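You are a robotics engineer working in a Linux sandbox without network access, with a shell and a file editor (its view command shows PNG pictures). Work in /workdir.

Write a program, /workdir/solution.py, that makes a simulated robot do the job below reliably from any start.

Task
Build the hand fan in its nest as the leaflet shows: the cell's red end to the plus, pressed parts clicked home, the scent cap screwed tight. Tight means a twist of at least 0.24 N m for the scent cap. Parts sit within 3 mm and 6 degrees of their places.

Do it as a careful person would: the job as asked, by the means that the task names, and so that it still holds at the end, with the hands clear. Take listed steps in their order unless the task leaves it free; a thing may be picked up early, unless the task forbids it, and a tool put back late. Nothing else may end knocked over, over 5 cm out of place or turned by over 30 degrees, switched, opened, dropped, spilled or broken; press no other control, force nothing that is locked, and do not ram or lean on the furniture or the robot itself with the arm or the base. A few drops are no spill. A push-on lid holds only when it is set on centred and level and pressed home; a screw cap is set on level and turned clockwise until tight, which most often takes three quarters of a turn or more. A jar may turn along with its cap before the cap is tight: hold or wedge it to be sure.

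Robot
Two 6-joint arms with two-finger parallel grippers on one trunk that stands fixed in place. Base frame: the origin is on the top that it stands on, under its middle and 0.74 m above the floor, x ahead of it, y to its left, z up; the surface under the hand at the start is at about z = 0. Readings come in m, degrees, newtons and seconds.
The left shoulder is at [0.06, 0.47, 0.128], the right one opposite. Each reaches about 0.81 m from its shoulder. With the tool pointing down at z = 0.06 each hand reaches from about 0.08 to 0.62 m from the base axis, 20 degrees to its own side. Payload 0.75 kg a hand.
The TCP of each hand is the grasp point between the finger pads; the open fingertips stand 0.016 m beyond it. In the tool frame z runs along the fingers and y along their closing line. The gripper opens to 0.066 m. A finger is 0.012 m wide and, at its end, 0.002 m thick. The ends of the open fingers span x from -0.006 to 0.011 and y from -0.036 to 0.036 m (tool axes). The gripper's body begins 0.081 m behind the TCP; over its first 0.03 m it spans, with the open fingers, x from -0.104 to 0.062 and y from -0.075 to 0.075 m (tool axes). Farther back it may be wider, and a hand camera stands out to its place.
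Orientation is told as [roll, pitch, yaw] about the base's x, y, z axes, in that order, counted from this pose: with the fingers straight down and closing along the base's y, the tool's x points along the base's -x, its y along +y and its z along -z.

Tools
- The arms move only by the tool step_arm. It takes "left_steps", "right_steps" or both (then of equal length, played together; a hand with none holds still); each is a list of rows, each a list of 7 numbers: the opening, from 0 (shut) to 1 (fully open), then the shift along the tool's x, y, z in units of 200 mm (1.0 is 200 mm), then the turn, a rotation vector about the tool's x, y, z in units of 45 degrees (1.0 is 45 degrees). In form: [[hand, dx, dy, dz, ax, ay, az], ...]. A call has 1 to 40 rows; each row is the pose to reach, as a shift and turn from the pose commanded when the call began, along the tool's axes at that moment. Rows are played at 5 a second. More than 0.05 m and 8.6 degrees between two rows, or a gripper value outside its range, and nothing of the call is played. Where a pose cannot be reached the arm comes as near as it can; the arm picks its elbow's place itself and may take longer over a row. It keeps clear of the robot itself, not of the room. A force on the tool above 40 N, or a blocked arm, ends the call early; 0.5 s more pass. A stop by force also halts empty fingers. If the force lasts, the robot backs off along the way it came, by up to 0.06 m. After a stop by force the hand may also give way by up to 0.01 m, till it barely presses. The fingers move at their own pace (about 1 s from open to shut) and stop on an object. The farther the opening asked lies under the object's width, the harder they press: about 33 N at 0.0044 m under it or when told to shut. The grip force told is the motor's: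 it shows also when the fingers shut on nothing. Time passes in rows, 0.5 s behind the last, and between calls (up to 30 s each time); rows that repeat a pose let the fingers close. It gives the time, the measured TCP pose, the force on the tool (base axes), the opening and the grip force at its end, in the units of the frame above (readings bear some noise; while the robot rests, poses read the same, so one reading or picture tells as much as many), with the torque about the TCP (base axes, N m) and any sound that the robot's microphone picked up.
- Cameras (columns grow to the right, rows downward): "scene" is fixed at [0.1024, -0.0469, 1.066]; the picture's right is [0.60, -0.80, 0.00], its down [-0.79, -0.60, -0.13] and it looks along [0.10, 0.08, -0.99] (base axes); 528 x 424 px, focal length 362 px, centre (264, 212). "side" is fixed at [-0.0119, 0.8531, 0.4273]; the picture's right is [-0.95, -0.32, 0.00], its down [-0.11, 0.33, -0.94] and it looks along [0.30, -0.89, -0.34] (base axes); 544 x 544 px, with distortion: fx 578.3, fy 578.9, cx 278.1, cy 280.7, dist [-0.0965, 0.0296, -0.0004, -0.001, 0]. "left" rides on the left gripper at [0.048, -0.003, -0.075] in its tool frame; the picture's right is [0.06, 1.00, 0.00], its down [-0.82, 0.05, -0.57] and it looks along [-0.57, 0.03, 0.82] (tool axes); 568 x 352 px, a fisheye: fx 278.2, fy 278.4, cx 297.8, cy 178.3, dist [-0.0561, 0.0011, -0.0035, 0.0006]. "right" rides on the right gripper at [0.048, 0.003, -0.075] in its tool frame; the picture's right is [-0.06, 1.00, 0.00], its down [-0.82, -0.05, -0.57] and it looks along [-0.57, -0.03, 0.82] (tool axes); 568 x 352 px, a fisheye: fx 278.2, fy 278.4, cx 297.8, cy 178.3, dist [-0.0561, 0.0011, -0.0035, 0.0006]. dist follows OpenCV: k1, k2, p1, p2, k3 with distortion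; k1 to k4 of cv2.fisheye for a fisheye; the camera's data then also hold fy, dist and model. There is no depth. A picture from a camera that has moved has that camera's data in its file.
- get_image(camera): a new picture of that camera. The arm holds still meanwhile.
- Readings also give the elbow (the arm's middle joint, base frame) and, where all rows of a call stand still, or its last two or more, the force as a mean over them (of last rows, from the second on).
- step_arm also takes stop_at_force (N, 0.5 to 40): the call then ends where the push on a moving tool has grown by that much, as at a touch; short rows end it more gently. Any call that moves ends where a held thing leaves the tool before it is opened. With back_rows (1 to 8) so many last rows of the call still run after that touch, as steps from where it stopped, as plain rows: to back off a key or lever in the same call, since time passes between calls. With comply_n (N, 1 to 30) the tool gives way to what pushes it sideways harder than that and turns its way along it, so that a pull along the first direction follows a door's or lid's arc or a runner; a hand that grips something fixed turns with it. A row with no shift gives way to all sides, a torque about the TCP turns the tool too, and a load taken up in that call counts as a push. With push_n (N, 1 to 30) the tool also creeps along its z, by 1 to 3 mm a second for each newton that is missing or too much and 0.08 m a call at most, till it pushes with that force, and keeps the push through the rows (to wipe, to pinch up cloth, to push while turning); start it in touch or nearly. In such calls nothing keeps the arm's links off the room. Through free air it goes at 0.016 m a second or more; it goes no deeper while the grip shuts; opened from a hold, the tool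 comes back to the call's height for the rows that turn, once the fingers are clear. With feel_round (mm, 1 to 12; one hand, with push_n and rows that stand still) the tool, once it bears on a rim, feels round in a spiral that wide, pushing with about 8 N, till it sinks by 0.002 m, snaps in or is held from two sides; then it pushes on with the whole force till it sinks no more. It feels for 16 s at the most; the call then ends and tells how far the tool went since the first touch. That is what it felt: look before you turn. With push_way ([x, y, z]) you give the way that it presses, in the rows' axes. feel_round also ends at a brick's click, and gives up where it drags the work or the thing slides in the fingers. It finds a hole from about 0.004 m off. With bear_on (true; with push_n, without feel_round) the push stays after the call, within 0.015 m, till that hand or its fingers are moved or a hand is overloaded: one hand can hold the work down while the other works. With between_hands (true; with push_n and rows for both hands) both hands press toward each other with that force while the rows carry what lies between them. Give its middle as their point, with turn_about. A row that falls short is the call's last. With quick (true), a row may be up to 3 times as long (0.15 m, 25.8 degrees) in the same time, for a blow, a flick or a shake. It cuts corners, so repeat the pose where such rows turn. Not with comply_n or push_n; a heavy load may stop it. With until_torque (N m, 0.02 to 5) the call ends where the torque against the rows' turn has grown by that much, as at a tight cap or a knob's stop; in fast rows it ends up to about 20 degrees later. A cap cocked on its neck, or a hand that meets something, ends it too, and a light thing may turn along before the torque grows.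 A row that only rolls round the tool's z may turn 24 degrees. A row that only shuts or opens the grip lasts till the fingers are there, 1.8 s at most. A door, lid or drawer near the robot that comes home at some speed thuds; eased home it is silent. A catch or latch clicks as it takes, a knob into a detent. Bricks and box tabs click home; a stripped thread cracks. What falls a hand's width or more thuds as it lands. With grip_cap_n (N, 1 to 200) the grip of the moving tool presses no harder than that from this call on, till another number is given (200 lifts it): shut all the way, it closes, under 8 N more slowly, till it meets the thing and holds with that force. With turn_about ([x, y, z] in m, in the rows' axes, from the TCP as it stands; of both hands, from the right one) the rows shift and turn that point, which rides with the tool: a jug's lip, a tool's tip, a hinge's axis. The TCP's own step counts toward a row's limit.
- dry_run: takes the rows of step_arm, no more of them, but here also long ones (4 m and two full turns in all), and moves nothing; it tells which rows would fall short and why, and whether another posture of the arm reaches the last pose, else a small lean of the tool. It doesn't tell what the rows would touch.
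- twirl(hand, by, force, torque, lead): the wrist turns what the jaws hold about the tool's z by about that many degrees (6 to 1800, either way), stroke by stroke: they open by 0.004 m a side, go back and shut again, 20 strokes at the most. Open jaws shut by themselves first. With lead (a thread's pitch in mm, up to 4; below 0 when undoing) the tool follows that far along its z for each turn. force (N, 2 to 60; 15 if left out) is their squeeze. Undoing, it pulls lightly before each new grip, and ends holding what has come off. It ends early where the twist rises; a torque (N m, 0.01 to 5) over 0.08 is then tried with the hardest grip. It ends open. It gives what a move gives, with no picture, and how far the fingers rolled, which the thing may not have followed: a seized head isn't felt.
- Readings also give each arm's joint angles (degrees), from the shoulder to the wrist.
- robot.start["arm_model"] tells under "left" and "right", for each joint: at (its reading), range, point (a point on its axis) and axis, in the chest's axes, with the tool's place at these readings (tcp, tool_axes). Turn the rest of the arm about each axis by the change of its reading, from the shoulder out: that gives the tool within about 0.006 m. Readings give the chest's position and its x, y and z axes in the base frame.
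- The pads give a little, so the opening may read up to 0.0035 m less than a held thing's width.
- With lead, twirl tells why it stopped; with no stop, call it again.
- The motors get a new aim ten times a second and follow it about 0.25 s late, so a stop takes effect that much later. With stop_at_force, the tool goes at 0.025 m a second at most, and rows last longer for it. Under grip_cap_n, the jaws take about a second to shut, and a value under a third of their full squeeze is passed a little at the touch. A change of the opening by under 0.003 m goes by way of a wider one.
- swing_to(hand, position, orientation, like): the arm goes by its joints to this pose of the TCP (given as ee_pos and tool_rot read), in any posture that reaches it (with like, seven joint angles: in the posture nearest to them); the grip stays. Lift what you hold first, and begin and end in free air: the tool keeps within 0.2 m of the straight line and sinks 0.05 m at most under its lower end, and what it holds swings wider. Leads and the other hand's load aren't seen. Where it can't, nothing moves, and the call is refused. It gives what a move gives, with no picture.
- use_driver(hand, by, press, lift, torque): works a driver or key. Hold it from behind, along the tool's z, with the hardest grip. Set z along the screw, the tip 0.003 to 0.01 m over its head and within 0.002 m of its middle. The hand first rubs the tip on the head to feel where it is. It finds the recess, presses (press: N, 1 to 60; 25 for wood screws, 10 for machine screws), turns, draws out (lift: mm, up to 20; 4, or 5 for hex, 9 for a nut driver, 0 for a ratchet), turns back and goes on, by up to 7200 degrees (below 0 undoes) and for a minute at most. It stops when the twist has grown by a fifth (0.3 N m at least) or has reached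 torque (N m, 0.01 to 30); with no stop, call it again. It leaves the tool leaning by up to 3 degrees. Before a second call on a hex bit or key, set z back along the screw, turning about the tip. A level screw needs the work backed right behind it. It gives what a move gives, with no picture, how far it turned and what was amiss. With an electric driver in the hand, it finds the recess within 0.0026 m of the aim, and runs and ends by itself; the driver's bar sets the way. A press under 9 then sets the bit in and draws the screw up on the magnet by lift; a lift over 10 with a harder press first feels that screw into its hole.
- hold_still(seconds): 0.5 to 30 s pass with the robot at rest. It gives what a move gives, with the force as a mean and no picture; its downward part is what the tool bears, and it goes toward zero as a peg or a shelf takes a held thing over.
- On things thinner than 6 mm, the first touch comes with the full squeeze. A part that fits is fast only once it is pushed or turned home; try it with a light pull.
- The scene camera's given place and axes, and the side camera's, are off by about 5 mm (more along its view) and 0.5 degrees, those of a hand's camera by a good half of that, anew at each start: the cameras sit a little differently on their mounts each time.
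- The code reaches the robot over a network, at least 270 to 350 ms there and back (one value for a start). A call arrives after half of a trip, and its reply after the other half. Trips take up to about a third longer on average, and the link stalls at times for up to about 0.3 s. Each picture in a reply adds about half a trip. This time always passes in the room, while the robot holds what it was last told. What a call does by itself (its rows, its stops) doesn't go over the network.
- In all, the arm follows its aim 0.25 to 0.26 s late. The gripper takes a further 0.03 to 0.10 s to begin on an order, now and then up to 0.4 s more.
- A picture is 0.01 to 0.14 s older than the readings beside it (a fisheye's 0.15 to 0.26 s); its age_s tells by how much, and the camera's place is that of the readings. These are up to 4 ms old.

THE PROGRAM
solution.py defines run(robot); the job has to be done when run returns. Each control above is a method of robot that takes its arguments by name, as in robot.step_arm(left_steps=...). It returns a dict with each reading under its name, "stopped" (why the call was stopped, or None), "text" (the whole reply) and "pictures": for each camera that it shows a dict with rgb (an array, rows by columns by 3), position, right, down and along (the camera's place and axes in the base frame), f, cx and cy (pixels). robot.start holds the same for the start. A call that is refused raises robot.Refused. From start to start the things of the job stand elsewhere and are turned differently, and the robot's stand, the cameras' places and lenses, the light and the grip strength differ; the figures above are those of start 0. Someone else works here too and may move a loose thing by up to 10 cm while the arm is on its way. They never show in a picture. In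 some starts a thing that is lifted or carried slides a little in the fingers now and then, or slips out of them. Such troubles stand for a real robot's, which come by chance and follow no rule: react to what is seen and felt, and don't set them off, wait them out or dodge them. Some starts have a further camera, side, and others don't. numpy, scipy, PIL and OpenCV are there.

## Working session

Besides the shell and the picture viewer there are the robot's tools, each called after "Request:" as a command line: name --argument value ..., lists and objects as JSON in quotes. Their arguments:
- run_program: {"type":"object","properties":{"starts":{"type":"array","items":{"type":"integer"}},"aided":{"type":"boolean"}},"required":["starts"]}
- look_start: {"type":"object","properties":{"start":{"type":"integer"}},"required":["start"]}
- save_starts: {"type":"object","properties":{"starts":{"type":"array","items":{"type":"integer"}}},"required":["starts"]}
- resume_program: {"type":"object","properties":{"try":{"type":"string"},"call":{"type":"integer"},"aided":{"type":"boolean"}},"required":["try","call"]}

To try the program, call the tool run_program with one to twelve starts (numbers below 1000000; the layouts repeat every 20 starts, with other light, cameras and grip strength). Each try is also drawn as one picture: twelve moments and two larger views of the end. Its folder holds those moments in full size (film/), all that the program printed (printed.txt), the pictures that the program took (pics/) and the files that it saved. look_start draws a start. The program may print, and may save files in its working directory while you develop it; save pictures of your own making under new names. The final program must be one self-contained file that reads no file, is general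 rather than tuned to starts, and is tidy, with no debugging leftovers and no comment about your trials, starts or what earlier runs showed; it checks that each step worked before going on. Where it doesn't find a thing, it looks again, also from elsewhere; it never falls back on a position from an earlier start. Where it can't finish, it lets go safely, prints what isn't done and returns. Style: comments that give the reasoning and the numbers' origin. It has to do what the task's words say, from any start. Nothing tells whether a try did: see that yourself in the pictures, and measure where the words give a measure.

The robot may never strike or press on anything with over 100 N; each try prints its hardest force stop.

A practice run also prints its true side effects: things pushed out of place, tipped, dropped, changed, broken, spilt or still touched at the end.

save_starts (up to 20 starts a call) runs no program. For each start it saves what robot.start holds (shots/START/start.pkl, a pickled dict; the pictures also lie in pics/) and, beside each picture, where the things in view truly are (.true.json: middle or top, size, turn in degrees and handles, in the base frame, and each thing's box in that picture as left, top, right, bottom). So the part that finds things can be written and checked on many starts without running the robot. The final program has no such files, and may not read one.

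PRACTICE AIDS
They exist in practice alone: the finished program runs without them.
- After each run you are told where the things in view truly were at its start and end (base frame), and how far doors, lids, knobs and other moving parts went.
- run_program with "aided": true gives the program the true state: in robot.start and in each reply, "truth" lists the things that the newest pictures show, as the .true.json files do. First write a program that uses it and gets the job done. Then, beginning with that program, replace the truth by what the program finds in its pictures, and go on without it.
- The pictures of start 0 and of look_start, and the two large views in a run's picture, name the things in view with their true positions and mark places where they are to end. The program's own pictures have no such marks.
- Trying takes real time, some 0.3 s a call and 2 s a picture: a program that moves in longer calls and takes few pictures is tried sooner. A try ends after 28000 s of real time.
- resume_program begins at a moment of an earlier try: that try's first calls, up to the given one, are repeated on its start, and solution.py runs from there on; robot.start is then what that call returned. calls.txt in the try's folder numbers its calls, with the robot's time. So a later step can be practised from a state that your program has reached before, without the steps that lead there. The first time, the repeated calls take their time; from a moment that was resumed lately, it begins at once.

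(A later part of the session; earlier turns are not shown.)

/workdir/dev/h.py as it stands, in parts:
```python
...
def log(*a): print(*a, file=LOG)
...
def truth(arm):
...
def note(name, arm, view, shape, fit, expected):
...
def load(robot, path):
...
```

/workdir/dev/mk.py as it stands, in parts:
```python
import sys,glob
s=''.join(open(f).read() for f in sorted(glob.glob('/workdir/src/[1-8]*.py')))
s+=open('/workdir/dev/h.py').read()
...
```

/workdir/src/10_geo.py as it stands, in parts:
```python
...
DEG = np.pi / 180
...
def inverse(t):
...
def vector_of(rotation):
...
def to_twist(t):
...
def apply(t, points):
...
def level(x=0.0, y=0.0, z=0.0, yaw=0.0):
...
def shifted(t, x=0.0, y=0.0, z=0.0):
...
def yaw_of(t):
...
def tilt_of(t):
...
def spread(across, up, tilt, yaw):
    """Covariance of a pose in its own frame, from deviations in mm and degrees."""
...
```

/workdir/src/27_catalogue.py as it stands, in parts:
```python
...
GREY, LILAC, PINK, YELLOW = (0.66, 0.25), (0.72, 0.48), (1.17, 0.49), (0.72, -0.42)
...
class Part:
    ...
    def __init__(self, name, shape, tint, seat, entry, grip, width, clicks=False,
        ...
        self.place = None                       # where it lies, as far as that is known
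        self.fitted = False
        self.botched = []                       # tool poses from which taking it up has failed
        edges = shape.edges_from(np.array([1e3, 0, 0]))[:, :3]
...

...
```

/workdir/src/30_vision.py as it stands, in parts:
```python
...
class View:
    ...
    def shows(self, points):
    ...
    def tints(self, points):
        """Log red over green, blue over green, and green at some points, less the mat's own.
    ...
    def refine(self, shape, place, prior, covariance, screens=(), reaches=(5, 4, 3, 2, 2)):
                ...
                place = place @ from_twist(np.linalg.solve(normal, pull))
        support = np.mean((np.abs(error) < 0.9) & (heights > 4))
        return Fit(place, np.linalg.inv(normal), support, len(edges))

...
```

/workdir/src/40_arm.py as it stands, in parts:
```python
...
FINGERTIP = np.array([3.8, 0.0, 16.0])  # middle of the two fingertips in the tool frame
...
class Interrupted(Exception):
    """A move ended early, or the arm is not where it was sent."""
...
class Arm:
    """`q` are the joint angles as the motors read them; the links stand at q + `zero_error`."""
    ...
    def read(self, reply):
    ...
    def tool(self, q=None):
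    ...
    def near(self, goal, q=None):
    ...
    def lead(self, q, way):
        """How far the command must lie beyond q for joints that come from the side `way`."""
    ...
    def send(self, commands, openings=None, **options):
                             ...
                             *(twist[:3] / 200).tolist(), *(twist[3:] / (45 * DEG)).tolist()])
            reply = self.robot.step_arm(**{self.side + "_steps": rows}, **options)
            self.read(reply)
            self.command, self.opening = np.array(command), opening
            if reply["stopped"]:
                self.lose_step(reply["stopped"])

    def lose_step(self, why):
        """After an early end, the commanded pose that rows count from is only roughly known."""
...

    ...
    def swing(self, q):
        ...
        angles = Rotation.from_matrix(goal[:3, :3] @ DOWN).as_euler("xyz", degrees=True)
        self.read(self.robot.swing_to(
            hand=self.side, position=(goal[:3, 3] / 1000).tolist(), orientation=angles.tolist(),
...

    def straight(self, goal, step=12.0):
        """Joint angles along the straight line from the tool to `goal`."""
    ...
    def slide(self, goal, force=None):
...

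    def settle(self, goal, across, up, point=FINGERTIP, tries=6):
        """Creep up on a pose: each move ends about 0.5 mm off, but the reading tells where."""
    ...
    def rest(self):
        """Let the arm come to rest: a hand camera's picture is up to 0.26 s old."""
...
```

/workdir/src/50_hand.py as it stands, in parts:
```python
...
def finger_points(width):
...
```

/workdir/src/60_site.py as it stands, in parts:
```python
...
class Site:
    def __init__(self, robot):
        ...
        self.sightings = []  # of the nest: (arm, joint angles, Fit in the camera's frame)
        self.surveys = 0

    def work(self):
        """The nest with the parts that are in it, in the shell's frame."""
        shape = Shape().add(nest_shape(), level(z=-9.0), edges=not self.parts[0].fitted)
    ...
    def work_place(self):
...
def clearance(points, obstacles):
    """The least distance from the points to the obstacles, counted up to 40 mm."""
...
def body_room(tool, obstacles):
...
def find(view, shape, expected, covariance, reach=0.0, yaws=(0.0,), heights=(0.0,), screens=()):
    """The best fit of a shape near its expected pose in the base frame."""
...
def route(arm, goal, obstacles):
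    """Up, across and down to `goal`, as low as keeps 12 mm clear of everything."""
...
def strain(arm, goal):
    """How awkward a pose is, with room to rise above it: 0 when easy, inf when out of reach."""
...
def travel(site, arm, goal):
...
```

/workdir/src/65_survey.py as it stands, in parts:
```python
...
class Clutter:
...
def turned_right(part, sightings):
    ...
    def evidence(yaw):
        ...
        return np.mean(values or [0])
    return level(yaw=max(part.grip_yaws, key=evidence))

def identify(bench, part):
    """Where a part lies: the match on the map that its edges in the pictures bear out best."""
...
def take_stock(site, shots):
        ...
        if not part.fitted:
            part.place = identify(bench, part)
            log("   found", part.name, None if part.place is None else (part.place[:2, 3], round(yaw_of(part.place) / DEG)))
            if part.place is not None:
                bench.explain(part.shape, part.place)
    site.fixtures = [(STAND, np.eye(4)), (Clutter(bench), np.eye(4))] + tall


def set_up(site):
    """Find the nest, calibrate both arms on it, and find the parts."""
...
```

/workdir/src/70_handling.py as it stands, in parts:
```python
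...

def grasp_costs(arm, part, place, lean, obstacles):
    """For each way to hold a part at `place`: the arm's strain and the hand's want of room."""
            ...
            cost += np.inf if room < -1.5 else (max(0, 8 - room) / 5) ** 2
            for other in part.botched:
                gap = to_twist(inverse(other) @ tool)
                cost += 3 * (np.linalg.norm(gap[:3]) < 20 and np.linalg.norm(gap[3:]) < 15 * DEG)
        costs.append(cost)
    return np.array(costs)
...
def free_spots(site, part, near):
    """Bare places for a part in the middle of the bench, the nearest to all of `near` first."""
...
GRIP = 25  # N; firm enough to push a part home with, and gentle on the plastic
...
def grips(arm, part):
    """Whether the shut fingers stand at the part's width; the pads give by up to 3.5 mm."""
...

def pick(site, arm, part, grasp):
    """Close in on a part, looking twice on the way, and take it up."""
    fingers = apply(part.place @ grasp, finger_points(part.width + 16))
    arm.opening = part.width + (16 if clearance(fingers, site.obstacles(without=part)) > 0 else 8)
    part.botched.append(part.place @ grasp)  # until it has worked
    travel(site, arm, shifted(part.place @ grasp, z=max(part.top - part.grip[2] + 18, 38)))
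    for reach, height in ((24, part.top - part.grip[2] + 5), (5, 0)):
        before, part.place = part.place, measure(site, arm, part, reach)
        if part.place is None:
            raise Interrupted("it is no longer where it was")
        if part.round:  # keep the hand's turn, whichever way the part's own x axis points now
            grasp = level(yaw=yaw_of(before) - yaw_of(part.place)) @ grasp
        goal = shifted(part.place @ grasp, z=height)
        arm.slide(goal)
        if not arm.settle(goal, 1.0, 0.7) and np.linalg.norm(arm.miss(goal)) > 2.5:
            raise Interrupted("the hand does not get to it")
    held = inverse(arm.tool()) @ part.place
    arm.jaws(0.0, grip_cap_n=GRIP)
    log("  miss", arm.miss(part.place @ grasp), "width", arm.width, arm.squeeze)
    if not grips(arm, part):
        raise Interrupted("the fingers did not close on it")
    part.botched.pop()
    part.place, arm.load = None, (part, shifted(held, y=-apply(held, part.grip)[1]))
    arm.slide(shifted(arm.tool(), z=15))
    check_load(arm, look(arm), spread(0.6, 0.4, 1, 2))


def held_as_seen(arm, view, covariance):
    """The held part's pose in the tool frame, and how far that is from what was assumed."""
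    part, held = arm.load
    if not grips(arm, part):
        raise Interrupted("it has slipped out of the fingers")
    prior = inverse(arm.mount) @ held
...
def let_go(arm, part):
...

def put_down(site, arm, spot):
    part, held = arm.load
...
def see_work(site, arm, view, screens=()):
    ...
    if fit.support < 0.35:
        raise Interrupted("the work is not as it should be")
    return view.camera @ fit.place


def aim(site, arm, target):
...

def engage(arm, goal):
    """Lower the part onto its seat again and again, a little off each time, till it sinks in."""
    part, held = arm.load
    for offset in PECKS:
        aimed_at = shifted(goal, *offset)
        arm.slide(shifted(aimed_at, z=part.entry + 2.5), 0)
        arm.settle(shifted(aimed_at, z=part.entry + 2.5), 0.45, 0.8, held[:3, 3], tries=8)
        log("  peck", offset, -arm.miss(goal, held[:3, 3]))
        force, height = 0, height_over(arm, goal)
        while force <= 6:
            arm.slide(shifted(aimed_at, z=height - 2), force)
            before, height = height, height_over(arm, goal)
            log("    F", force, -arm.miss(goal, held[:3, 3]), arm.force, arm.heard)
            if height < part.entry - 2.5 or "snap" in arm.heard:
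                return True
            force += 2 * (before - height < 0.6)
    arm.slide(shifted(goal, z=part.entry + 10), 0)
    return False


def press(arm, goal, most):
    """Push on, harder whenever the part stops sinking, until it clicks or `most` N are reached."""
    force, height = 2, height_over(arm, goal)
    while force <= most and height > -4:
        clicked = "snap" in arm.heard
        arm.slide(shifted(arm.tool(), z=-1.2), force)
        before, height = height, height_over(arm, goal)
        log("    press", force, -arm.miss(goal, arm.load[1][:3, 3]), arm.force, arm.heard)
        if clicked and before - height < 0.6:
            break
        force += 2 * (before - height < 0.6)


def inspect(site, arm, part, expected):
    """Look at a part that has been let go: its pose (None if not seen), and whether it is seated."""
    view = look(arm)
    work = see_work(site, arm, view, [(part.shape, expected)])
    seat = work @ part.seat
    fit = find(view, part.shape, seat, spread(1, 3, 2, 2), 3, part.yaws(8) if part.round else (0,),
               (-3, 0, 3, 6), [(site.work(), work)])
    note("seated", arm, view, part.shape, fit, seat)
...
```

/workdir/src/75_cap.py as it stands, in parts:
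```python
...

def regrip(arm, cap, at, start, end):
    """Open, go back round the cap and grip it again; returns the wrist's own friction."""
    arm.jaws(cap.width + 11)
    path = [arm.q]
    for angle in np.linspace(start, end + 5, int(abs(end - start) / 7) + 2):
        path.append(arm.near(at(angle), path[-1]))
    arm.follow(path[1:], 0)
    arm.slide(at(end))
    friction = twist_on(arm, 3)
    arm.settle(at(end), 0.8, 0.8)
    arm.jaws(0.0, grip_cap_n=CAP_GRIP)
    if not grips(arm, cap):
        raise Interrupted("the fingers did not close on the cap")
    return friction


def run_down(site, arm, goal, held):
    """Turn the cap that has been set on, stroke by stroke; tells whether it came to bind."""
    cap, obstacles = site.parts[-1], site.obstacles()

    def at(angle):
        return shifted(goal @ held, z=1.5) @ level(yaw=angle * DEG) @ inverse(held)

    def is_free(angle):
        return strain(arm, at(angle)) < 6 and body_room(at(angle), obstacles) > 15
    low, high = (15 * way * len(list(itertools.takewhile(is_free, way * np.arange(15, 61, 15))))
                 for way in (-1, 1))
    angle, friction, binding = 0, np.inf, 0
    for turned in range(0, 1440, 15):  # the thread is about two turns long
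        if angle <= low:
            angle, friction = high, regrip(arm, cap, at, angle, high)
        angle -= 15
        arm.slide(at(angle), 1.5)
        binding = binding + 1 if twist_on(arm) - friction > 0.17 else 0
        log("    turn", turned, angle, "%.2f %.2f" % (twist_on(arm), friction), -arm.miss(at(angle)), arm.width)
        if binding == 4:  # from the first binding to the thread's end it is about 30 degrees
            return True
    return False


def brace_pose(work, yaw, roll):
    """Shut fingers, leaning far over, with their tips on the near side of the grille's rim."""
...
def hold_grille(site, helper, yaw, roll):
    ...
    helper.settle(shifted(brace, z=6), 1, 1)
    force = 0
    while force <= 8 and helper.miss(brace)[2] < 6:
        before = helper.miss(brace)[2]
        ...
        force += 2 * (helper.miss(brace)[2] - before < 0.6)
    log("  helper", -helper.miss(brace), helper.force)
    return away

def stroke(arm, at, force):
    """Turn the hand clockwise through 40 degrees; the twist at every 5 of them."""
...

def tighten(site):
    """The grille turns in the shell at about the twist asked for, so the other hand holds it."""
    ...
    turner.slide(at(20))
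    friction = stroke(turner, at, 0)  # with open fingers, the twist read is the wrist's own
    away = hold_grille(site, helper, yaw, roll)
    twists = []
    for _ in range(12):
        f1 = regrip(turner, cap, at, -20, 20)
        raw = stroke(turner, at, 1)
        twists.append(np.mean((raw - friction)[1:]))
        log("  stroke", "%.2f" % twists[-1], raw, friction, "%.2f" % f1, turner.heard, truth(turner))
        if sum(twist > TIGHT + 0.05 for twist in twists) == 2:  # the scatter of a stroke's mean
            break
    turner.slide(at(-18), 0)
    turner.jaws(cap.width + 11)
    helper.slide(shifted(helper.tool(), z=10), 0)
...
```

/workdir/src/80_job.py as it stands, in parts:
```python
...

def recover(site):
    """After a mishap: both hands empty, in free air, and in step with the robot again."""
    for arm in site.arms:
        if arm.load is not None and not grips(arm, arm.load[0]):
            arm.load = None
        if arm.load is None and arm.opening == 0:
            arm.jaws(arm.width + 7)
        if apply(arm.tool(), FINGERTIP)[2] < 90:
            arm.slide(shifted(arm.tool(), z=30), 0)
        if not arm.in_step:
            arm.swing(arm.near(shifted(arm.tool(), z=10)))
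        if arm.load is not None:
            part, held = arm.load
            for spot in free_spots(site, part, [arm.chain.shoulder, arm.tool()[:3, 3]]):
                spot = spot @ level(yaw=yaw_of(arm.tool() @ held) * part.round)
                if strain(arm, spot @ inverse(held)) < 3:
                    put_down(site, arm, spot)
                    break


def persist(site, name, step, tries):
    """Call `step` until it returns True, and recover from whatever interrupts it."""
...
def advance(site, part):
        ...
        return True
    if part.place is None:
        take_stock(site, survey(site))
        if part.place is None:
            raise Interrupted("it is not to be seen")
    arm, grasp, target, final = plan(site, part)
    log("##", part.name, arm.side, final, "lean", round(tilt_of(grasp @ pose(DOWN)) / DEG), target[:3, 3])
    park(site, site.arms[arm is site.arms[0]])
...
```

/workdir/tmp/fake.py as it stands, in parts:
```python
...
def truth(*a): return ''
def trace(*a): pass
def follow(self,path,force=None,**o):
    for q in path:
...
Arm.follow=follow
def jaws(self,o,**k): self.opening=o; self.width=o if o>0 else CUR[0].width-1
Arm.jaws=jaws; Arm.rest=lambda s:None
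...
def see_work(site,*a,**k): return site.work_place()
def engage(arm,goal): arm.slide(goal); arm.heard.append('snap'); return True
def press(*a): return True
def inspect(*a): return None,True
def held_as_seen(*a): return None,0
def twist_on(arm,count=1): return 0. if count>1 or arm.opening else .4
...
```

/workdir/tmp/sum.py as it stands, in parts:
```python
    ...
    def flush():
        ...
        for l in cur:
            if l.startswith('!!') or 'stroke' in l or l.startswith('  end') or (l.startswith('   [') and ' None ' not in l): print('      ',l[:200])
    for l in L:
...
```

View /workdir/tmp/a.png

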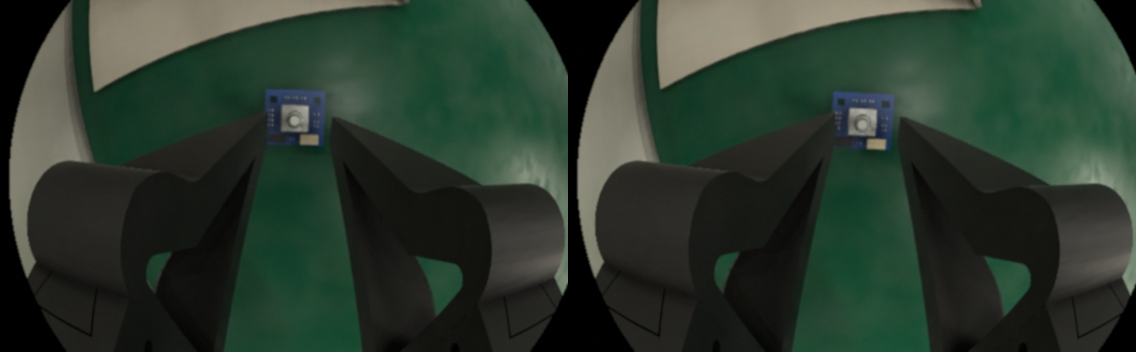

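```bash
cd /workdir && cp -r src tmp/src_029 && python3 - <<'EOF'
import re
def sub(f, a, b, n=1):
    p='/workdir/src/'+f; s=open(p).read()
    assert s.count(a)>=1, (f,a)
    if n==1: assert s.count(a)==1,(f,a,s.count(a))
    open(p,'w').write(s.replace(a,b))
def between(f, a, b, new):
    p='/workdir/src/'+f; s=open(p).read(); i=s.index(a); j=s.index(b,i) if b else len(s)
    open(p,'w').write(s[:i]+new+s[j:])

sub('30_vision.py','''        support = np.mean((np.abs(error) < 0.9) & (heights > 4))
''','''        # A few edges fit almost anywhere, so fewer than 25 cannot give full support.
        support = np.sum((np.abs(error) < 0.9) & (heights > 4)) / max(len(edges), 25)
''')

between('40_arm.py','    def settle(','    def jaws(','''    def settle(self, goal, across, up, point=FINGERTIP):
        """Creep up on a pose: each move ends about 0.5 mm off, but the reading tells where.

        A stretched arm sticks and slips by a millimetre or more, so the demands ease with time.
        """
        for ease in np.maximum(np.arange(13) / 4, 1):
            miss = self.miss(goal, point)
            turn = np.linalg.norm(vector_of(goal[:3, :3] @ self.tool()[:3, :3].T))
            if max(np.hypot(*miss[:2]) / across, abs(miss[2]) / up, turn / (0.8 * DEG)) < ease:
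                return True
            self.slide(goal)
        return False

    def bear_down(self, goal, most, deepest):
        """Sink toward a pose, harder whenever the hand stops, up to `most` N; returns its height."""
        force, height = 0, -self.miss(goal)[2]
        while force <= most and height > deepest:
            self.slide(shifted(goal, z=height - 2), force)
            before, height = height, -self.miss(goal)[2]
            force += 2 * (before - height < 0.6)
        return height

''')
sub('40_arm.py','''            reply = self.robot.step_arm(**{self.side + "_steps": rows}, **options)
            self.read(reply)
            self.command, self.opening = np.array(command), opening
            if reply["stopped"]:
                self.lose_step(reply["stopped"])
''','''            self.order(self.robot.step_arm, **{self.side + "_steps": rows}, **options)
            self.command, self.opening = np.array(command), opening
''')
between('40_arm.py','    def lose_step(','    def follow(','''    def order(self, control, **arguments):
        try:
            self.read(control(**arguments))
        except self.robot.Refused as refusal:
            raise Interrupted(f"the robot refuses a move ({refusal})") from None
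        if self.reply["stopped"]:
            # After an early end, the commanded pose that rows count from is only roughly known.
            self.command, self.bearing = self.q + self.lead(self.q, 0), np.zeros(6)
            self.in_step = False
            raise Interrupted(self.reply["stopped"])

''')
between('40_arm.py','        self.read(self.robot.swing_to(','    def straight(','''        self.order(self.robot.swing_to, hand=self.side, position=(goal[:3, 3] / 1000).tolist(),
                   orientation=angles.tolist(), like=np.degrees(np.insert(command, 2, 0)).tolist())
        self.command, self.bearing, self.in_step = command, np.zeros(6), True

''')
sub('27_catalogue.py','''        self.fitted = False
''','''        self.origin = None                      # where it was last taken up
        self.fitted = False
''')
sub('60_site.py','''        self.surveys = 0
''','''        self.surveys = 0
        self.in_doubt = False  # whether something may have moved since the last survey
        self.plus = []         # by how much the cell's seat is redder at its +x end, in each view
''')
sub('65_survey.py','''            part.place = identify(bench, part)
''','''            # One that sits askew on the work is not on the map; one that is missed may still be there.
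            found = identify(bench, part) if part.place is None or part.place[2, 3] < 8 else None
            part.place = part.place if found is None else found
''')
sub('65_survey.py','''np.eye(4))] + tall

''','''np.eye(4))] + tall
    site.in_doubt = False

''')
sub('65_survey.py','''    return level(yaw=max(part.grip_yaws, key=evidence))''','''    log("      mark", part.name, np.array([evidence(yaw) for yaw in part.grip_yaws]))
    return level(yaw=max(part.grip_yaws, key=evidence))''')

between('70_handling.py','def pick(','def held_as_seen(','''def pick(site, arm, part, grasp):
    """Close in on a part, looking twice on the way, and take it up."""
    fingers = apply(part.place @ grasp, finger_points(part.width + 16))
    arm.opening = part.width + (16 if clearance(fingers, site.obstacles(without=part)) > 0 else 8)
    part.botched.append(part.place @ grasp)  # until it has worked
    travel(site, arm, shifted(part.place @ grasp, z=max(part.top - part.grip[2] + 18, 38)))
    for reach, height, slack in ((24, part.top - part.grip[2] + 5, 1.4), (5, 0, 0.9)):
        before, part.place = part.place, measure(site, arm, part, reach)
        if part.place is None:
            raise Interrupted("it is no longer where it was")
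        if part.round:  # keep the hand's turn, whichever way the part's own x axis points now
            grasp = level(yaw=yaw_of(before) - yaw_of(part.place)) @ grasp
        if not alike(part.place @ grasp, part.botched[-1]):  # the room for the hand is not known
            part.botched.pop()
            raise Interrupted("it has been moved")
        goal = shifted(part.place @ grasp, z=height)
        arm.slide(goal)
        if not arm.settle(goal, slack, 0.75 * slack):
            raise Interrupted("the hand does not get to it")
    held = inverse(arm.tool()) @ part.place
    arm.jaws(0.0, grip_cap_n=GRIP)
    log("  miss", arm.miss(part.place @ grasp), "width", arm.width, arm.squeeze)
    if not grips(arm, part):
        raise Interrupted("the fingers did not close on it")
    part.botched.pop()
    part.origin, part.place = part.place, None
    arm.load = part, shifted(held, y=-apply(held, part.grip)[1])  # the fingers have centred it
    arm.slide(shifted(arm.tool(), z=15))
    check_load(arm, look(arm), spread(0.6, 0.4, 1, 2))


''')
sub('70_handling.py','''            for other in part.botched:
                gap = to_twist(inverse(other) @ tool)
                cost += 3 * (np.linalg.norm(gap[:3]) < 20 and np.linalg.norm(gap[3:]) < 15 * DEG)
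''','''            cost += 3 * sum(alike(tool, other) for other in part.botched)
''')
sub('70_handling.py','''def grasp_costs(''','''def alike(one, other):
    gap = to_twist(inverse(one) @ other)
    return np.linalg.norm(gap[:3]) < 14 and np.linalg.norm(gap[3:]) < 15 * DEG


def grasp_costs(''')
between('70_handling.py','def put_down(','# ----','''def put_down(site, arm, spot, doubt=3):
    """Set the load down, feeling for the bench: it may hang up to `doubt` mm lower than thought."""
    part, held = arm.load
    goal = spot @ inverse(held)
    travel(site, arm, shifted(goal, z=doubt + 8))
    arm.slide(shifted(goal, z=doubt + 1), 0)
    height = arm.bear_down(goal, 4, -8)
    log("  down", height)
    if height > doubt + 1.5:
        raise Interrupted("something is in the way on the bench")
    part.place = spot
    let_go(arm, part)


def put_back(site, arm):
    """Lay the load where it came from, or else on any free spot that the hand can get to."""
    part, held = arm.load
    spots = free_spots(site, part, [arm.chain.shoulder, arm.tool()[:3, 3]])
    for spot in itertools.chain([part.origin], spots):
        if part.round:
            spot = spot @ level(yaw=yaw_of(inverse(spot) @ arm.tool() @ held))
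        for turn in (0, 45, -45, 90, -90, 135, -135, 180) if part.round else (0,):
            goal = spot @ level(yaw=turn * DEG) @ inverse(held)
            if spot[2, 3] < 8 and can_go(site, arm, goal):
                return put_down(site, arm, goal @ held, doubt=20)
    raise Interrupted("there is no room to lay it down")


def can_go(site, arm, goal):
    if strain(arm, goal) == np.inf or body_room(goal, site.obstacles()) < 10:
        return False
    try:
        return bool(route(arm, shifted(goal, z=28), site.obstacles()))
    except Interrupted:
        return False


''')
sub('70_handling.py','''        raise Interrupted("the work is not as it should be")
''','''        raise Interrupted("the work is not as it should be")
    if site.parts[0].fitted:
        note_plus(site, view, fit.place)
''')
between('70_handling.py','def engage(',None,'''def engage(arm, goal):
    """Lower the part onto its seat again and again, a little off each time, till it sinks in."""
    part, held = arm.load
    for offset in PECKS:
        aimed_at = shifted(goal, *offset)
        arm.slide(shifted(aimed_at, z=part.entry + 2.5), 0)
        arm.settle(shifted(aimed_at, z=part.entry + 2.5), 0.45, 0.8, held[:3, 3])
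        log("  peck", offset, -arm.miss(goal, held[:3, 3]))
        force, height = 0, height_over(arm, goal)
        while force <= 6:
            arm.slide(shifted(aimed_at, z=height - 2), force)
            before, height = height, height_over(arm, goal)
            log("    F", force, -arm.miss(goal, held[:3, 3]), arm.force, arm.heard)
            if height < part.entry - 2.5 or "snap" in arm.heard:
                return True
            force += 2 * (before - height < 0.6)
    return False


def press(arm, goal):
    """Push on, harder whenever the part stops sinking; tells whether one that should has clicked."""
    part, _ = arm.load
    force, height = 2, height_over(arm, goal)
    while force <= (22 if part.clicks else 4) and height > -4:
        clicked = "snap" in arm.heard
        arm.slide(shifted(arm.tool(), z=-1.2), force)
        before, height = height, height_over(arm, goal)
        log("    press", force, -arm.miss(goal, arm.load[1][:3, 3]), arm.force, arm.heard)
        if clicked and before - height < 0.6:
            break
        force += 2 * (before - height < 0.6)
    return "snap" in arm.heard or not part.clicks


def inspect(site, arm, part, goal, held):
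    """Look at a part that has been let go: its pose (None if not seen), and whether it is seated."""
    for aside, up in ((0, 30), (20, 40), (-20, 40)):
        arm.slide(lifted_clear(site, arm, shifted(goal @ level(y=aside), z=up)))
        view = look(arm)
        work = see_work(site, arm, view, [(part.shape, goal @ held)])
        seat, yaws = work @ part.seat, part.yaws(8) if part.round else (0,)
        fit = find(view, part.shape, seat, spread(1, 3, 2, 2), 3, yaws, (-3, 0, 3, 6),
                   [(site.work(), work)])
        note("seated", arm, view, part.shape, fit, seat)
        off = inverse(seat) @ view.camera @ fit.place
        # One view tells the height to about 2 mm; a part that sits on a rim is 5 mm high or askew.
        if fit.support > 0.5 and max(np.hypot(*off[:2, 3]), off[2, 3]) < 3 and tilt_of(off) < 5 * DEG:
            return None, True
    return site.work_place() @ part.seat @ off if fit.support > 0.5 else None, False


def note_plus(site, view, shell):
    """Compare the floor under the cell's two ends: the plus label is red."""
    cell = next(part for part in site.parts if part.name == "short cell")
    patch = np.array([(9 + x, y, -2.2) for x in (-4, 4) for y in (-4, 4)])  # round the white cross
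    ends = apply(shell @ cell.seat, [patch, patch * (-1, 1, 1)])
    if not cell.fitted and view.shows(ends).all():
        here, there = view.tints(ends)[..., 0].mean(1)
        log("  plus", here, there)
        if there > max(here, LILAC[0]) + 0.4:
            cell.seat = cell.seat @ level(yaw=np.pi)


def seat_part(site, arm, target):
    """Put the held part into its seat, let go, and see that it is home."""
    part, _ = arm.load
    arm.heard.clear()
    try:
        for _ in range(3):
            goal = aim(site, arm, target)
            if goal is not None:
                held = arm.load[1]
                if engage(arm, goal) and press(arm, goal):
                    break
                arm.slide(shifted(goal, z=part.entry + 10), 0)
        else:
            raise Interrupted("it does not go into its seat")
    finally:
        if part.clicks and "snap" in arm.heard:  # it is fast now, and must not be lifted again
            part.fitted, arm.load = True, None
    if part is site.parts[-1]:
        part.fitted, arm.load = True, None  # nor must the cap, once it has been turned
        run_down(site, arm, goal, held)
    let_go(arm, part)
    if not part.fitted:
        part.place, part.fitted = inspect(site, arm, part, goal, held)
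        if not part.fitted:
            raise Interrupted("it is not home")
''')
sub('60_site.py','''        self.plus = []         # by how much the cell's seat is redder at its +x end, in each view
''','')

between('75_cap.py','def regrip(','def brace_pose(','''def regrip(arm, cap, at, start, end):
    """Open, go back round the cap and grip it again; returns the wrist's own friction."""
    arm.jaws(cap.width + 11)
    path = [arm.q]
    for angle in np.linspace(start, end + 5, int(abs(end - start) / 7) + 2):
        path.append(arm.near(at(angle), path[-1]))
    arm.follow(path[1:], 0)
    arm.slide(at(end))
    friction = twist_on(arm, 3)
    if not arm.settle(at(end), 0.8, 0.7):
        raise Interrupted("the hand does not get to the cap")
    arm.jaws(0.0, grip_cap_n=CAP_GRIP)
    if not grips(arm, cap):
        raise Interrupted("the fingers did not close on the cap")
    return friction


def turn_cap(arm, goal, force=3):
    """Turn at whatever height the cap has come to, bearing down: a pull would unsnap the grille."""
    arm.slide(shifted(goal, z=-arm.miss(goal)[2] - 0.3), force)


def run_down(site, arm, goal, held):
    """Turn the cap that has been set on, stroke by stroke, until it binds."""
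    cap, obstacles = site.parts[-1], site.obstacles()

    def at(angle):
        return shifted(goal @ held, z=1.5) @ level(yaw=angle * DEG) @ inverse(held)

    def is_free(angle):
        return strain(arm, at(angle)) < 6 and body_room(at(angle), obstacles) > 15
    low, high = (15 * way * len(list(itertools.takewhile(is_free, way * np.arange(15, 61, 15))))
                 for way in (-1, 1))
    angle, friction, binding = 0, np.inf, 0
    for turned in range(0, 1200, 15):
        if angle <= low:
            angle, friction = high, regrip(arm, cap, at, angle, high)
        if turned == 900:  # the thread is two turns long, so the grille must be loose and turning
            arm.bear_down(at(angle), 16, -6)
        angle -= 15
        turn_cap(arm, at(angle))
        binding = binding + 1 if twist_on(arm) - friction > 0.17 else 0
        log("    turn", turned, angle, "%.2f %.2f" % (twist_on(arm), friction), -arm.miss(at(angle)), arm.width, arm.heard)
        if binding == 4:  # from the first binding to the thread's end it is about 30 degrees
            break


''')
between('75_cap.py','    force = 0\n    while force <= 8','    log("  helper"','''    if abs(helper.bear_down(brace, 8, -6)) > 5:
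        raise Interrupted("the other hand does not find the grille's rim")
''')
between('75_cap.py','def stroke(','def tighten(','''def stroke(arm, at, move):
    """Turn the hand clockwise through 40 degrees; the twist at every 5 of them."""
    twists = []
    for angle in range(15, -21, -5):
        move(arm, at(angle))
        twists.append(twist_on(arm))
    return np.array(twists)


''')
sub('75_cap.py','stroke(turner, at, 0)','stroke(turner, at, Arm.slide)')
sub('75_cap.py','''    for _ in range(12):
        f1 = regrip(turner, cap, at, -20, 20)
        raw = stroke(turner, at, 1)
        twists.append(np.mean((raw - friction)[1:]))
        log("  stroke", "%.2f" % twists[-1], raw, friction, "%.2f" % f1, turner.heard, truth(turner))
''','''    for _ in range(22):  # enough for the whole thread
        regrip(turner, cap, at, -20, 20)
        twists.append(np.mean((stroke(turner, at, turn_cap) - friction)[1:]))
        log("  stroke", "%.2f" % twists[-1], friction, turner.heard, truth(turner))
''')
sub('75_cap.py','''    turner.slide(at(-18), 0)
''','''    turn_cap(turner, at(-18), 1)  # unwind the wrist
''')

between('80_job.py','def recover(','def persist(','''def recover(site):
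    """After a mishap: both hands empty, in free air, and in step with the robot again."""
    site.in_doubt = True
    for arm in site.arms:
        arm.rest()
        if arm.load is not None and not grips(arm, arm.load[0]):
            arm.load = None
        if arm.load is None and arm.opening == 0 and arm.width > 2:
            arm.jaws(arm.width + 7)
        if apply(arm.tool(), FINGERTIP)[2] < 90:
            arm.slide(shifted(arm.tool(), z=30), 0)
        if not arm.in_step:
            arm.swing(arm.near(shifted(arm.tool(), z=10)))
        if arm.load is not None:
            put_back(site, arm)


''')
sub('80_job.py','''    if part.place is None:
        take_stock(site, survey(site))
        if part.place is None:
            raise Interrupted("it is not to be seen")
''','''    if part.place is None or site.in_doubt:
        take_stock(site, survey(site))
    if part.place is None:
        raise Interrupted("it is not to be seen")
''')
sub('80_job.py','''    log("##",''','''    watch(site)
    log("##",''')
EOF
cat >> dev/h.py <<'EOF'
SEEN = {}
def watch(site):
    if not TRUTH: return
    r = site.arms[0].robot; r.get_image(camera="scene")
    for t in r.last:
        c = np.array(t["centre"]) * 1000; o = SEEN.get(t["name"]); part = [p for p in site.parts if p.name == t["name"]]
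        mine = part and getattr(part[0], "origin", None) is not getattr(part[0], "_seen", None)
        if part: part[0]._seen = part[0].origin
        if o is not None and not mine and (np.abs(c - o[0]).max() > 1.5 or abs(t["tilt"] - o[1]) > 2): log("!m", t["name"], o[0], "->", c, "tilt", t["tilt"])
        SEEN[t["name"]] = c, t["tilt"]
EOF
sed -i 's/^def trace(\*a): pass/def trace(*a): pass\ndef watch(*a): pass/; s/^def inspect(\*a): return None,True/def inspect(*a): return None,True\nArm.bear_down=lambda s,g,*a: s.slide(g,0) or 0/' tmp/fake.py
sed -i "s/if l.startswith('!!') or/if l.startswith('!') or/" tmp/sum.py
grep -n "def twist_on" -A8 src/75_cap.py | head -3; python3 dev/mk.py && timeout 500 python3 tmp/fake.py 0 11
```

```text
11:def twist_on(arm, count=1):
12-    """N m about the vertical against a clockwise turn, from the wrist's last motor alone."""
13-    axis, readings = arm.tool()[:3, 2], [arm.torque]
0 [450. -10.] ok she~L0 sheR10 motL20 impL20 keyR10 boaR10 celL10 covR10 wheR10 griR20 padR20 capR20 [('right', array([260., -90.]))] room [16, 40] 14s
11 [300. -60.] ok sheR10 motL10 impL10 keyL10 boaR10 celR0 covR0 wheR0 griR0 padR0 capR0 [('left', array([450.,  90.]))] room [31, 21] 18s
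```

Request:
run_program --starts '[41,71,50,52,54,55]' --aided true

```text
start 41: the program ran to its end; ended at 1385 s after 996 calls; force stops 0; side effects: none; picture: runs/034_start41/film.png
truly, at the start (base frame, m): front shell middle [0.172, 0.059, 0.017], turned 35.0 degrees; power key middle [0.331, 0.295, 0.006], turned 113.0 degrees; speed board middle [0.556, 0.313, 0.014], turned 162.0 degrees; scent pad middle [0.387, -0.026, 0.005], turned 76.0 degrees; motor middle [0.177, 0.337, 0.014], turned -144.0 degrees; five-blade impeller middle [0.361, 0.217, 0.008], turned -165.0 degrees; short cell middle [0.38, 0.146, 0.009], turned 80.0 degrees; handle cover middle [0.399, -0.168, 0.01], turned 155.0 degrees; speed wheel middle [0.286, -0.292, 0.006], turned 178.0 degrees; back grille middle [0.511, -0.237, 0.015], turned 172.0 degrees; scent cap middle [0.231, -0.169, 0.007], turned 1.0 degrees; short cell rest middle [0.32, -0.075, 0.004], turned 0.0 degrees; hand fan leaflet middle [0.56, 0.047, 0.133], turned -92.0 degrees; three-blade propeller middle [0.384, -0.369, 0.01], turned -70.0 degrees; speed knob middle [0.28, -0.4, 0.007], turned -90.0 degrees
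truly, at the end (base frame, m): front shell middle [0.348, 0.04, 0.027], turned -90.0 degrees; power key middle [0.345, 0.04, 0.028], turned 112.0 degrees; speed board middle [0.345, 0.04, 0.049], turned -90.0 degrees; motor middle [0.401, 0.04, 0.03], turned -84.0 degrees; five-blade impeller middle [0.401, 0.041, 0.042], turned -166.0 degrees; short cell middle [0.295, 0.04, 0.037], turned -90.0 degrees; handle cover middle [0.312, 0.04, 0.045], turned -90.0 degrees; speed wheel middle [0.345, 0.04, 0.061], turned -141.0 degrees; back grille middle [0.401, 0.04, 0.053], turned 144.0 degrees; scent cap middle [0.401, 0.04, 0.07], turned 8.0 degrees; battery lid middle [0.275, -0.485, 0.009], turned -88.0 degrees; speed knob middle [0.28, -0.4, 0.007], turned -90.0 degrees; long cell middle [0.255, -0.595, 0.013], turned -90.0 degrees; three-blade propeller middle [0.384, -0.369, 0.01], turned -70.0 degrees; long cell middle [0.295, -0.595, 0.013], turned -90.0 degrees; long cell rest middle [0.275, -0.595, 0.004], turned -90.0 degrees
speed wheel: the hand does not get to it

start 71: the program ran to its end; ended at 1145 s after 781 calls; force stops 0; side effects: none; picture: runs/034_start71/film.png
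truly, at the start (base frame, m): front shell middle [0.272, 0.038, 0.017], turned -86.0 degrees; power key middle [0.299, 0.216, 0.006], turned 131.0 degrees; speed board middle [0.092, 0.101, 0.014], turned -153.0 degrees; scent pad middle [0.349, -0.367, 0.005], turned -68.0 degrees; motor middle [0.409, 0.24, 0.014], turned 99.0 degrees; five-blade impeller middle [0.126, 0.213, 0.008], turned 112.0 degrees; short cell middle [0.077, -0.095, 0.009], turned 132.0 degrees; handle cover middle [0.326, -0.184, 0.01], turned -82.0 degrees; speed wheel middle [0.087, 0.025, 0.006], turned 130.0 degrees; back grille middle [0.262, -0.332, 0.015], turned -70.0 degrees; scent cap middle [0.117, -0.259, 0.007], turned 151.0 degrees; hand fan leaflet middle [0.489, -0.06, 0.133], turned -90.0 degrees; short cell rest middle [0.22, -0.175, 0.004], turned 0.0 degrees; three-blade propeller middle [0.284, -0.469, 0.01], turned -70.0 degrees
truly, at the end (base frame, m): front shell middle [0.248, -0.061, 0.027], turned -90.0 degrees; power key middle [0.244, -0.06, 0.028], turned -9.0 degrees; speed board middle [0.244, -0.061, 0.049], turned -90.0 degrees; scent pad middle [0.3, -0.061, 0.068], turned -82.0 degrees; motor middle [0.3, -0.061, 0.03], turned 79.0 degrees; five-blade impeller middle [0.301, -0.061, 0.042], turned 110.0 degrees; handle cover middle [0.211, -0.06, 0.045], turned -91.0 degrees; speed wheel middle [0.244, -0.061, 0.061], turned 133.0 degrees; back grille middle [0.3, -0.061, 0.053], turned -102.0 degrees; scent cap middle [0.3, -0.061, 0.07], turned 80.0 degrees; three-blade propeller middle [0.284, -0.469, 0.01], turned -70.0 degrees; speed knob middle [0.18, -0.5, 0.007], turned -90.0 degrees; battery lid middle [0.175, -0.585, 0.009], turned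 -88.0 degrees; back guard middle [0.315, -0.645, 0.022], turned -90.0 degrees; long cell middle [0.195, -0.695, 0.013], turned -90.0 degrees; long cell middle [0.155, -0.695, 0.013], turned -90.0 degrees
power key: it has turned in the fingers

start 50: the program ran to its end; ended at 1580 s after 1117 calls; force stops 0; side effects: none; picture: runs/034_start50/film.png
truly, at the start (base frame, m): front shell middle [0.171, 0.016, 0.017], turned -13.0 degrees; power key middle [0.16, 0.33, 0.006], turned 157.0 degrees; speed board middle [0.243, 0.241, 0.014], turned -33.0 degrees; scent pad middle [0.562, -0.242, 0.005], turned -135.0 degrees; motor middle [0.348, 0.208, 0.014], turned 173.0 degrees; five-blade impeller middle [0.497, 0.367, 0.008], turned 66.0 degrees; short cell middle [0.328, -0.139, 0.009], turned -30.0 degrees; handle cover middle [0.415, -0.05, 0.01], turned -95.0 degrees; speed wheel middle [0.177, -0.275, 0.006], turned 179.0 degrees; back grille middle [0.427, -0.167, 0.015], turned -67.0 degrees; scent cap middle [0.426, -0.262, 0.007], turned -134.0 degrees; short cell rest middle [0.32, -0.075, 0.004], turned 0.0 degrees; three-blade propeller middle [0.384, -0.369, 0.01], turned -70.0 degrees; speed knob middle [0.28, -0.4, 0.007], turned -90.0 degrees; hand fan leaflet middle [0.589, 0.04, 0.133], turned -90.0 degrees; battery lid middle [0.275, -0.485, 0.009], turned -88.0 degrees
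truly, at the end (base frame, m): front shell middle [0.348, 0.04, 0.027], turned -90.0 degrees; power key middle [0.344, 0.04, 0.028], turned 36.0 degrees; speed board middle [0.344, 0.04, 0.049], turned -91.0 degrees; motor middle [0.4, 0.04, 0.03], turned 152.0 degrees; five-blade impeller middle [0.4, 0.039, 0.042], turned 30.0 degrees; short cell middle [0.294, 0.04, 0.037], turned -90.0 degrees; handle cover middle [0.311, 0.04, 0.045], turned -90.0 degrees; speed wheel middle [0.344, 0.04, 0.061], turned -160.0 degrees; back grille middle [0.4, 0.04, 0.053], turned -58.0 degrees; scent cap middle [0.4, 0.04, 0.07], turned -86.0 degrees; battery lid middle [0.275, -0.485, 0.009], turned -88.0 degrees; speed knob middle [0.28, -0.4, 0.007], turned -90.0 degrees; three-blade propeller middle [0.384, -0.369, 0.01], turned -70.0 degrees; long cell middle [0.255, -0.595, 0.013], turned -90.0 degrees; long cell middle [0.295, -0.595, 0.013], turned -90.0 degrees; long cell rest middle [0.275, -0.595, 0.004], turned -90.0 degrees
handle cover: it has slid in the fingers
scent cap: the hand does not get to it

start 52: the program ran to its end; ended at 1345 s after 953 calls; force stops 0; side effects: none; picture: runs/034_start52/film.png
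truly, at the start (base frame, m): front shell middle [0.268, 0.056, 0.017], turned -49.0 degrees; power key middle [0.323, -0.169, 0.006], turned -84.0 degrees; speed board middle [0.136, 0.215, 0.014], turned 147.0 degrees; scent pad middle [0.2, -0.14, 0.005], turned -158.0 degrees; motor middle [0.228, 0.197, 0.014], turned 114.0 degrees; five-blade impeller middle [0.373, 0.246, 0.008], turned -68.0 degrees; short cell middle [0.28, -0.129, 0.009], turned -81.0 degrees; handle cover middle [0.323, -0.248, 0.01], turned 87.0 degrees; speed wheel middle [0.245, -0.273, 0.006], turned 176.0 degrees; back grille middle [0.351, -0.332, 0.015], turned -102.0 degrees; scent cap middle [0.23, -0.324, 0.007], turned 164.0 degrees; short cell rest middle [0.27, -0.175, 0.004], turned 0.0 degrees; hand fan leaflet middle [0.544, -0.046, 0.133], turned -90.0 degrees; three-blade propeller middle [0.334, -0.469, 0.01], turned -70.0 degrees; speed knob middle [0.23, -0.5, 0.007], turned -90.0 degrees
truly, at the end (base frame, m): front shell middle [0.297, -0.06, 0.027], turned -90.0 degrees; power key middle [0.293, -0.06, 0.028], turned -125.0 degrees; speed board middle [0.293, -0.06, 0.049], turned -90.0 degrees; scent pad middle [0.349, -0.06, 0.068], turned 160.0 degrees; motor middle [0.349, -0.06, 0.03], turned 73.0 degrees; five-blade impeller middle [0.349, -0.06, 0.042], turned -134.0 degrees; short cell middle [0.243, -0.06, 0.037], turned -90.0 degrees; handle cover middle [0.26, -0.06, 0.045], turned -90.0 degrees; speed wheel middle [0.293, -0.06, 0.061], turned -164.0 degrees; back grille middle [0.349, -0.06, 0.053], turned -105.0 degrees; scent cap middle [0.349, -0.06, 0.07], turned 149.0 degrees; speed knob middle [0.23, -0.5, 0.007], turned -90.0 degrees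; three-blade propeller middle [0.334, -0.469, 0.01], turned -70.0 degrees; battery lid middle [0.225, -0.585, 0.009], turned -88.0 degrees; back guard middle [0.365, -0.645, 0.022], turned -90.0 degrees; long cell middle [0.245, -0.695, 0.013], turned -90.0 degrees
short cell: the hand does not get to it

start 54: the program ran to its end; ended at 1697 s after 1153 calls; force stops 0; side effects: none; picture: runs/034_start54/film.png
truly, at the start (base frame, m): front shell middle [0.444, 0.393, 0.017], turned 103.0 degrees; power key middle [0.266, -0.028, 0.006], turned 39.0 degrees; speed board middle [0.189, 0.206, 0.014], turned 161.0 degrees; scent pad middle [0.249, -0.148, 0.005], turned -61.0 degrees; motor middle [0.294, 0.113, 0.014], turned 84.0 degrees; five-blade impeller middle [0.306, 0.233, 0.008], turned -7.0 degrees; short cell middle [0.232, -0.238, 0.009], turned 54.0 degrees; handle cover middle [0.441, -0.217, 0.01], turned 151.0 degrees; speed wheel middle [0.352, -0.156, 0.006], turned -177.0 degrees; back grille middle [0.184, -0.064, 0.015], turned 57.0 degrees; scent cap middle [0.177, -0.149, 0.007], turned 19.0 degrees; short cell rest middle [0.32, -0.075, 0.004], turned 0.0 degrees; hand fan leaflet middle [0.583, 0.078, 0.133], turned -90.0 degrees; three-blade propeller middle [0.384, -0.369, 0.01], turned -70.0 degrees; speed knob middle [0.28, -0.4, 0.007], turned -90.0 degrees; battery lid middle [0.275, -0.485, 0.009], turned -88.0 degrees
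truly, at the end (base frame, m): front shell middle [0.348, 0.04, 0.027], turned -90.0 degrees; power key middle [0.345, 0.04, 0.028], turned 123.0 degrees; speed board middle [0.345, 0.04, 0.049], turned -91.0 degrees; scent pad middle [0.4, 0.04, 0.068], turned 127.0 degrees; motor middle [0.401, 0.04, 0.03], turned 38.0 degrees; five-blade impeller middle [0.4, 0.04, 0.042], turned -95.0 degrees; short cell middle [0.295, 0.04, 0.037], turned -90.0 degrees; handle cover middle [0.312, 0.04, 0.045], turned -90.0 degrees; speed wheel middle [0.345, 0.04, 0.061], turned -138.0 degrees; back grille middle [0.401, 0.04, 0.053], turned -144.0 degrees; scent cap middle [0.401, 0.04, 0.07], turned -171.0 degrees; battery lid middle [0.275, -0.485, 0.009], turned -88.0 degrees; speed knob middle [0.28, -0.4, 0.007], turned -90.0 degrees; long cell middle [0.255, -0.595, 0.013], turned -90.0 degrees; three-blade propeller middle [0.384, -0.369, 0.01], turned -70.0 degrees; long cell middle [0.295, -0.595, 0.013], turned -90.0 degrees
motor: stopped in row 8 (left hand): the held thing left the tool; the commanded pose is now the measured one
motor: it is no longer where it was
speed board: it has turned in the fingers

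start 55: the program ran to its end; ended at 1829 s after 1408 calls; force stops 0; side effects: none; picture: runs/034_start55/film.png
truly, at the start (base frame, m): front shell middle [0.32, 0.095, 0.017], turned -36.0 degrees; power key middle [0.27, 0.212, 0.006], turned -85.0 degrees; speed board middle [0.334, 0.229, 0.014], turned 168.0 degrees; scent pad middle [0.349, -0.328, 0.005], turned 137.0 degrees; motor middle [0.111, -0.044, 0.014], turned -64.0 degrees; five-blade impeller middle [0.108, 0.143, 0.008], turned 25.0 degrees; short cell middle [0.182, -0.169, 0.009], turned 162.0 degrees; handle cover middle [0.2, -0.324, 0.01], turned 127.0 degrees; speed wheel middle [0.409, -0.25, 0.006], turned -21.0 degrees; back grille middle [0.369, -0.168, 0.015], turned -145.0 degrees; scent cap middle [0.326, -0.269, 0.007], turned -151.0 degrees; short cell rest middle [0.27, -0.175, 0.004], turned 0.0 degrees; hand fan leaflet middle [0.542, -0.041, 0.133], turned -91.0 degrees; three-blade propeller middle [0.334, -0.469, 0.01], turned -70.0 degrees; speed knob middle [0.23, -0.5, 0.007], turned -90.0 degrees; battery lid middle [0.225, -0.585, 0.009], turned -88.0 degrees
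truly, at the end (base frame, m): front shell middle [0.297, -0.06, 0.027], turned -90.0 degrees; power key middle [0.293, -0.06, 0.028], turned 169.0 degrees; speed board middle [0.293, -0.06, 0.049], turned -90.0 degrees; scent pad middle [0.349, -0.06, 0.068], turned 117.0 degrees; motor middle [0.349, -0.06, 0.03], turned -24.0 degrees; five-blade impeller middle [0.348, -0.06, 0.042], turned -73.0 degrees; short cell middle [0.243, -0.06, 0.037], turned -89.0 degrees; handle cover middle [0.26, -0.06, 0.045], turned -90.0 degrees; speed wheel middle [0.293, -0.06, 0.061], turned -104.0 degrees; back grille middle [0.349, -0.06, 0.053], turned 172.0 degrees; scent cap middle [0.349, -0.06, 0.07], turned 174.0 degrees; speed knob middle [0.23, -0.5, 0.007], turned -90.0 degrees; three-blade propeller middle [0.334, -0.469, 0.01], turned -70.0 degrees; battery lid middle [0.225, -0.585, 0.009], turned -88.0 degrees; back guard middle [0.365, -0.645, 0.022], turned -90.0 degrees; long cell middle [0.245, -0.695, 0.013], turned -90.0 degrees
scent cap: the hand does not get to the cap
tightening: the hand does not get to the cap
```

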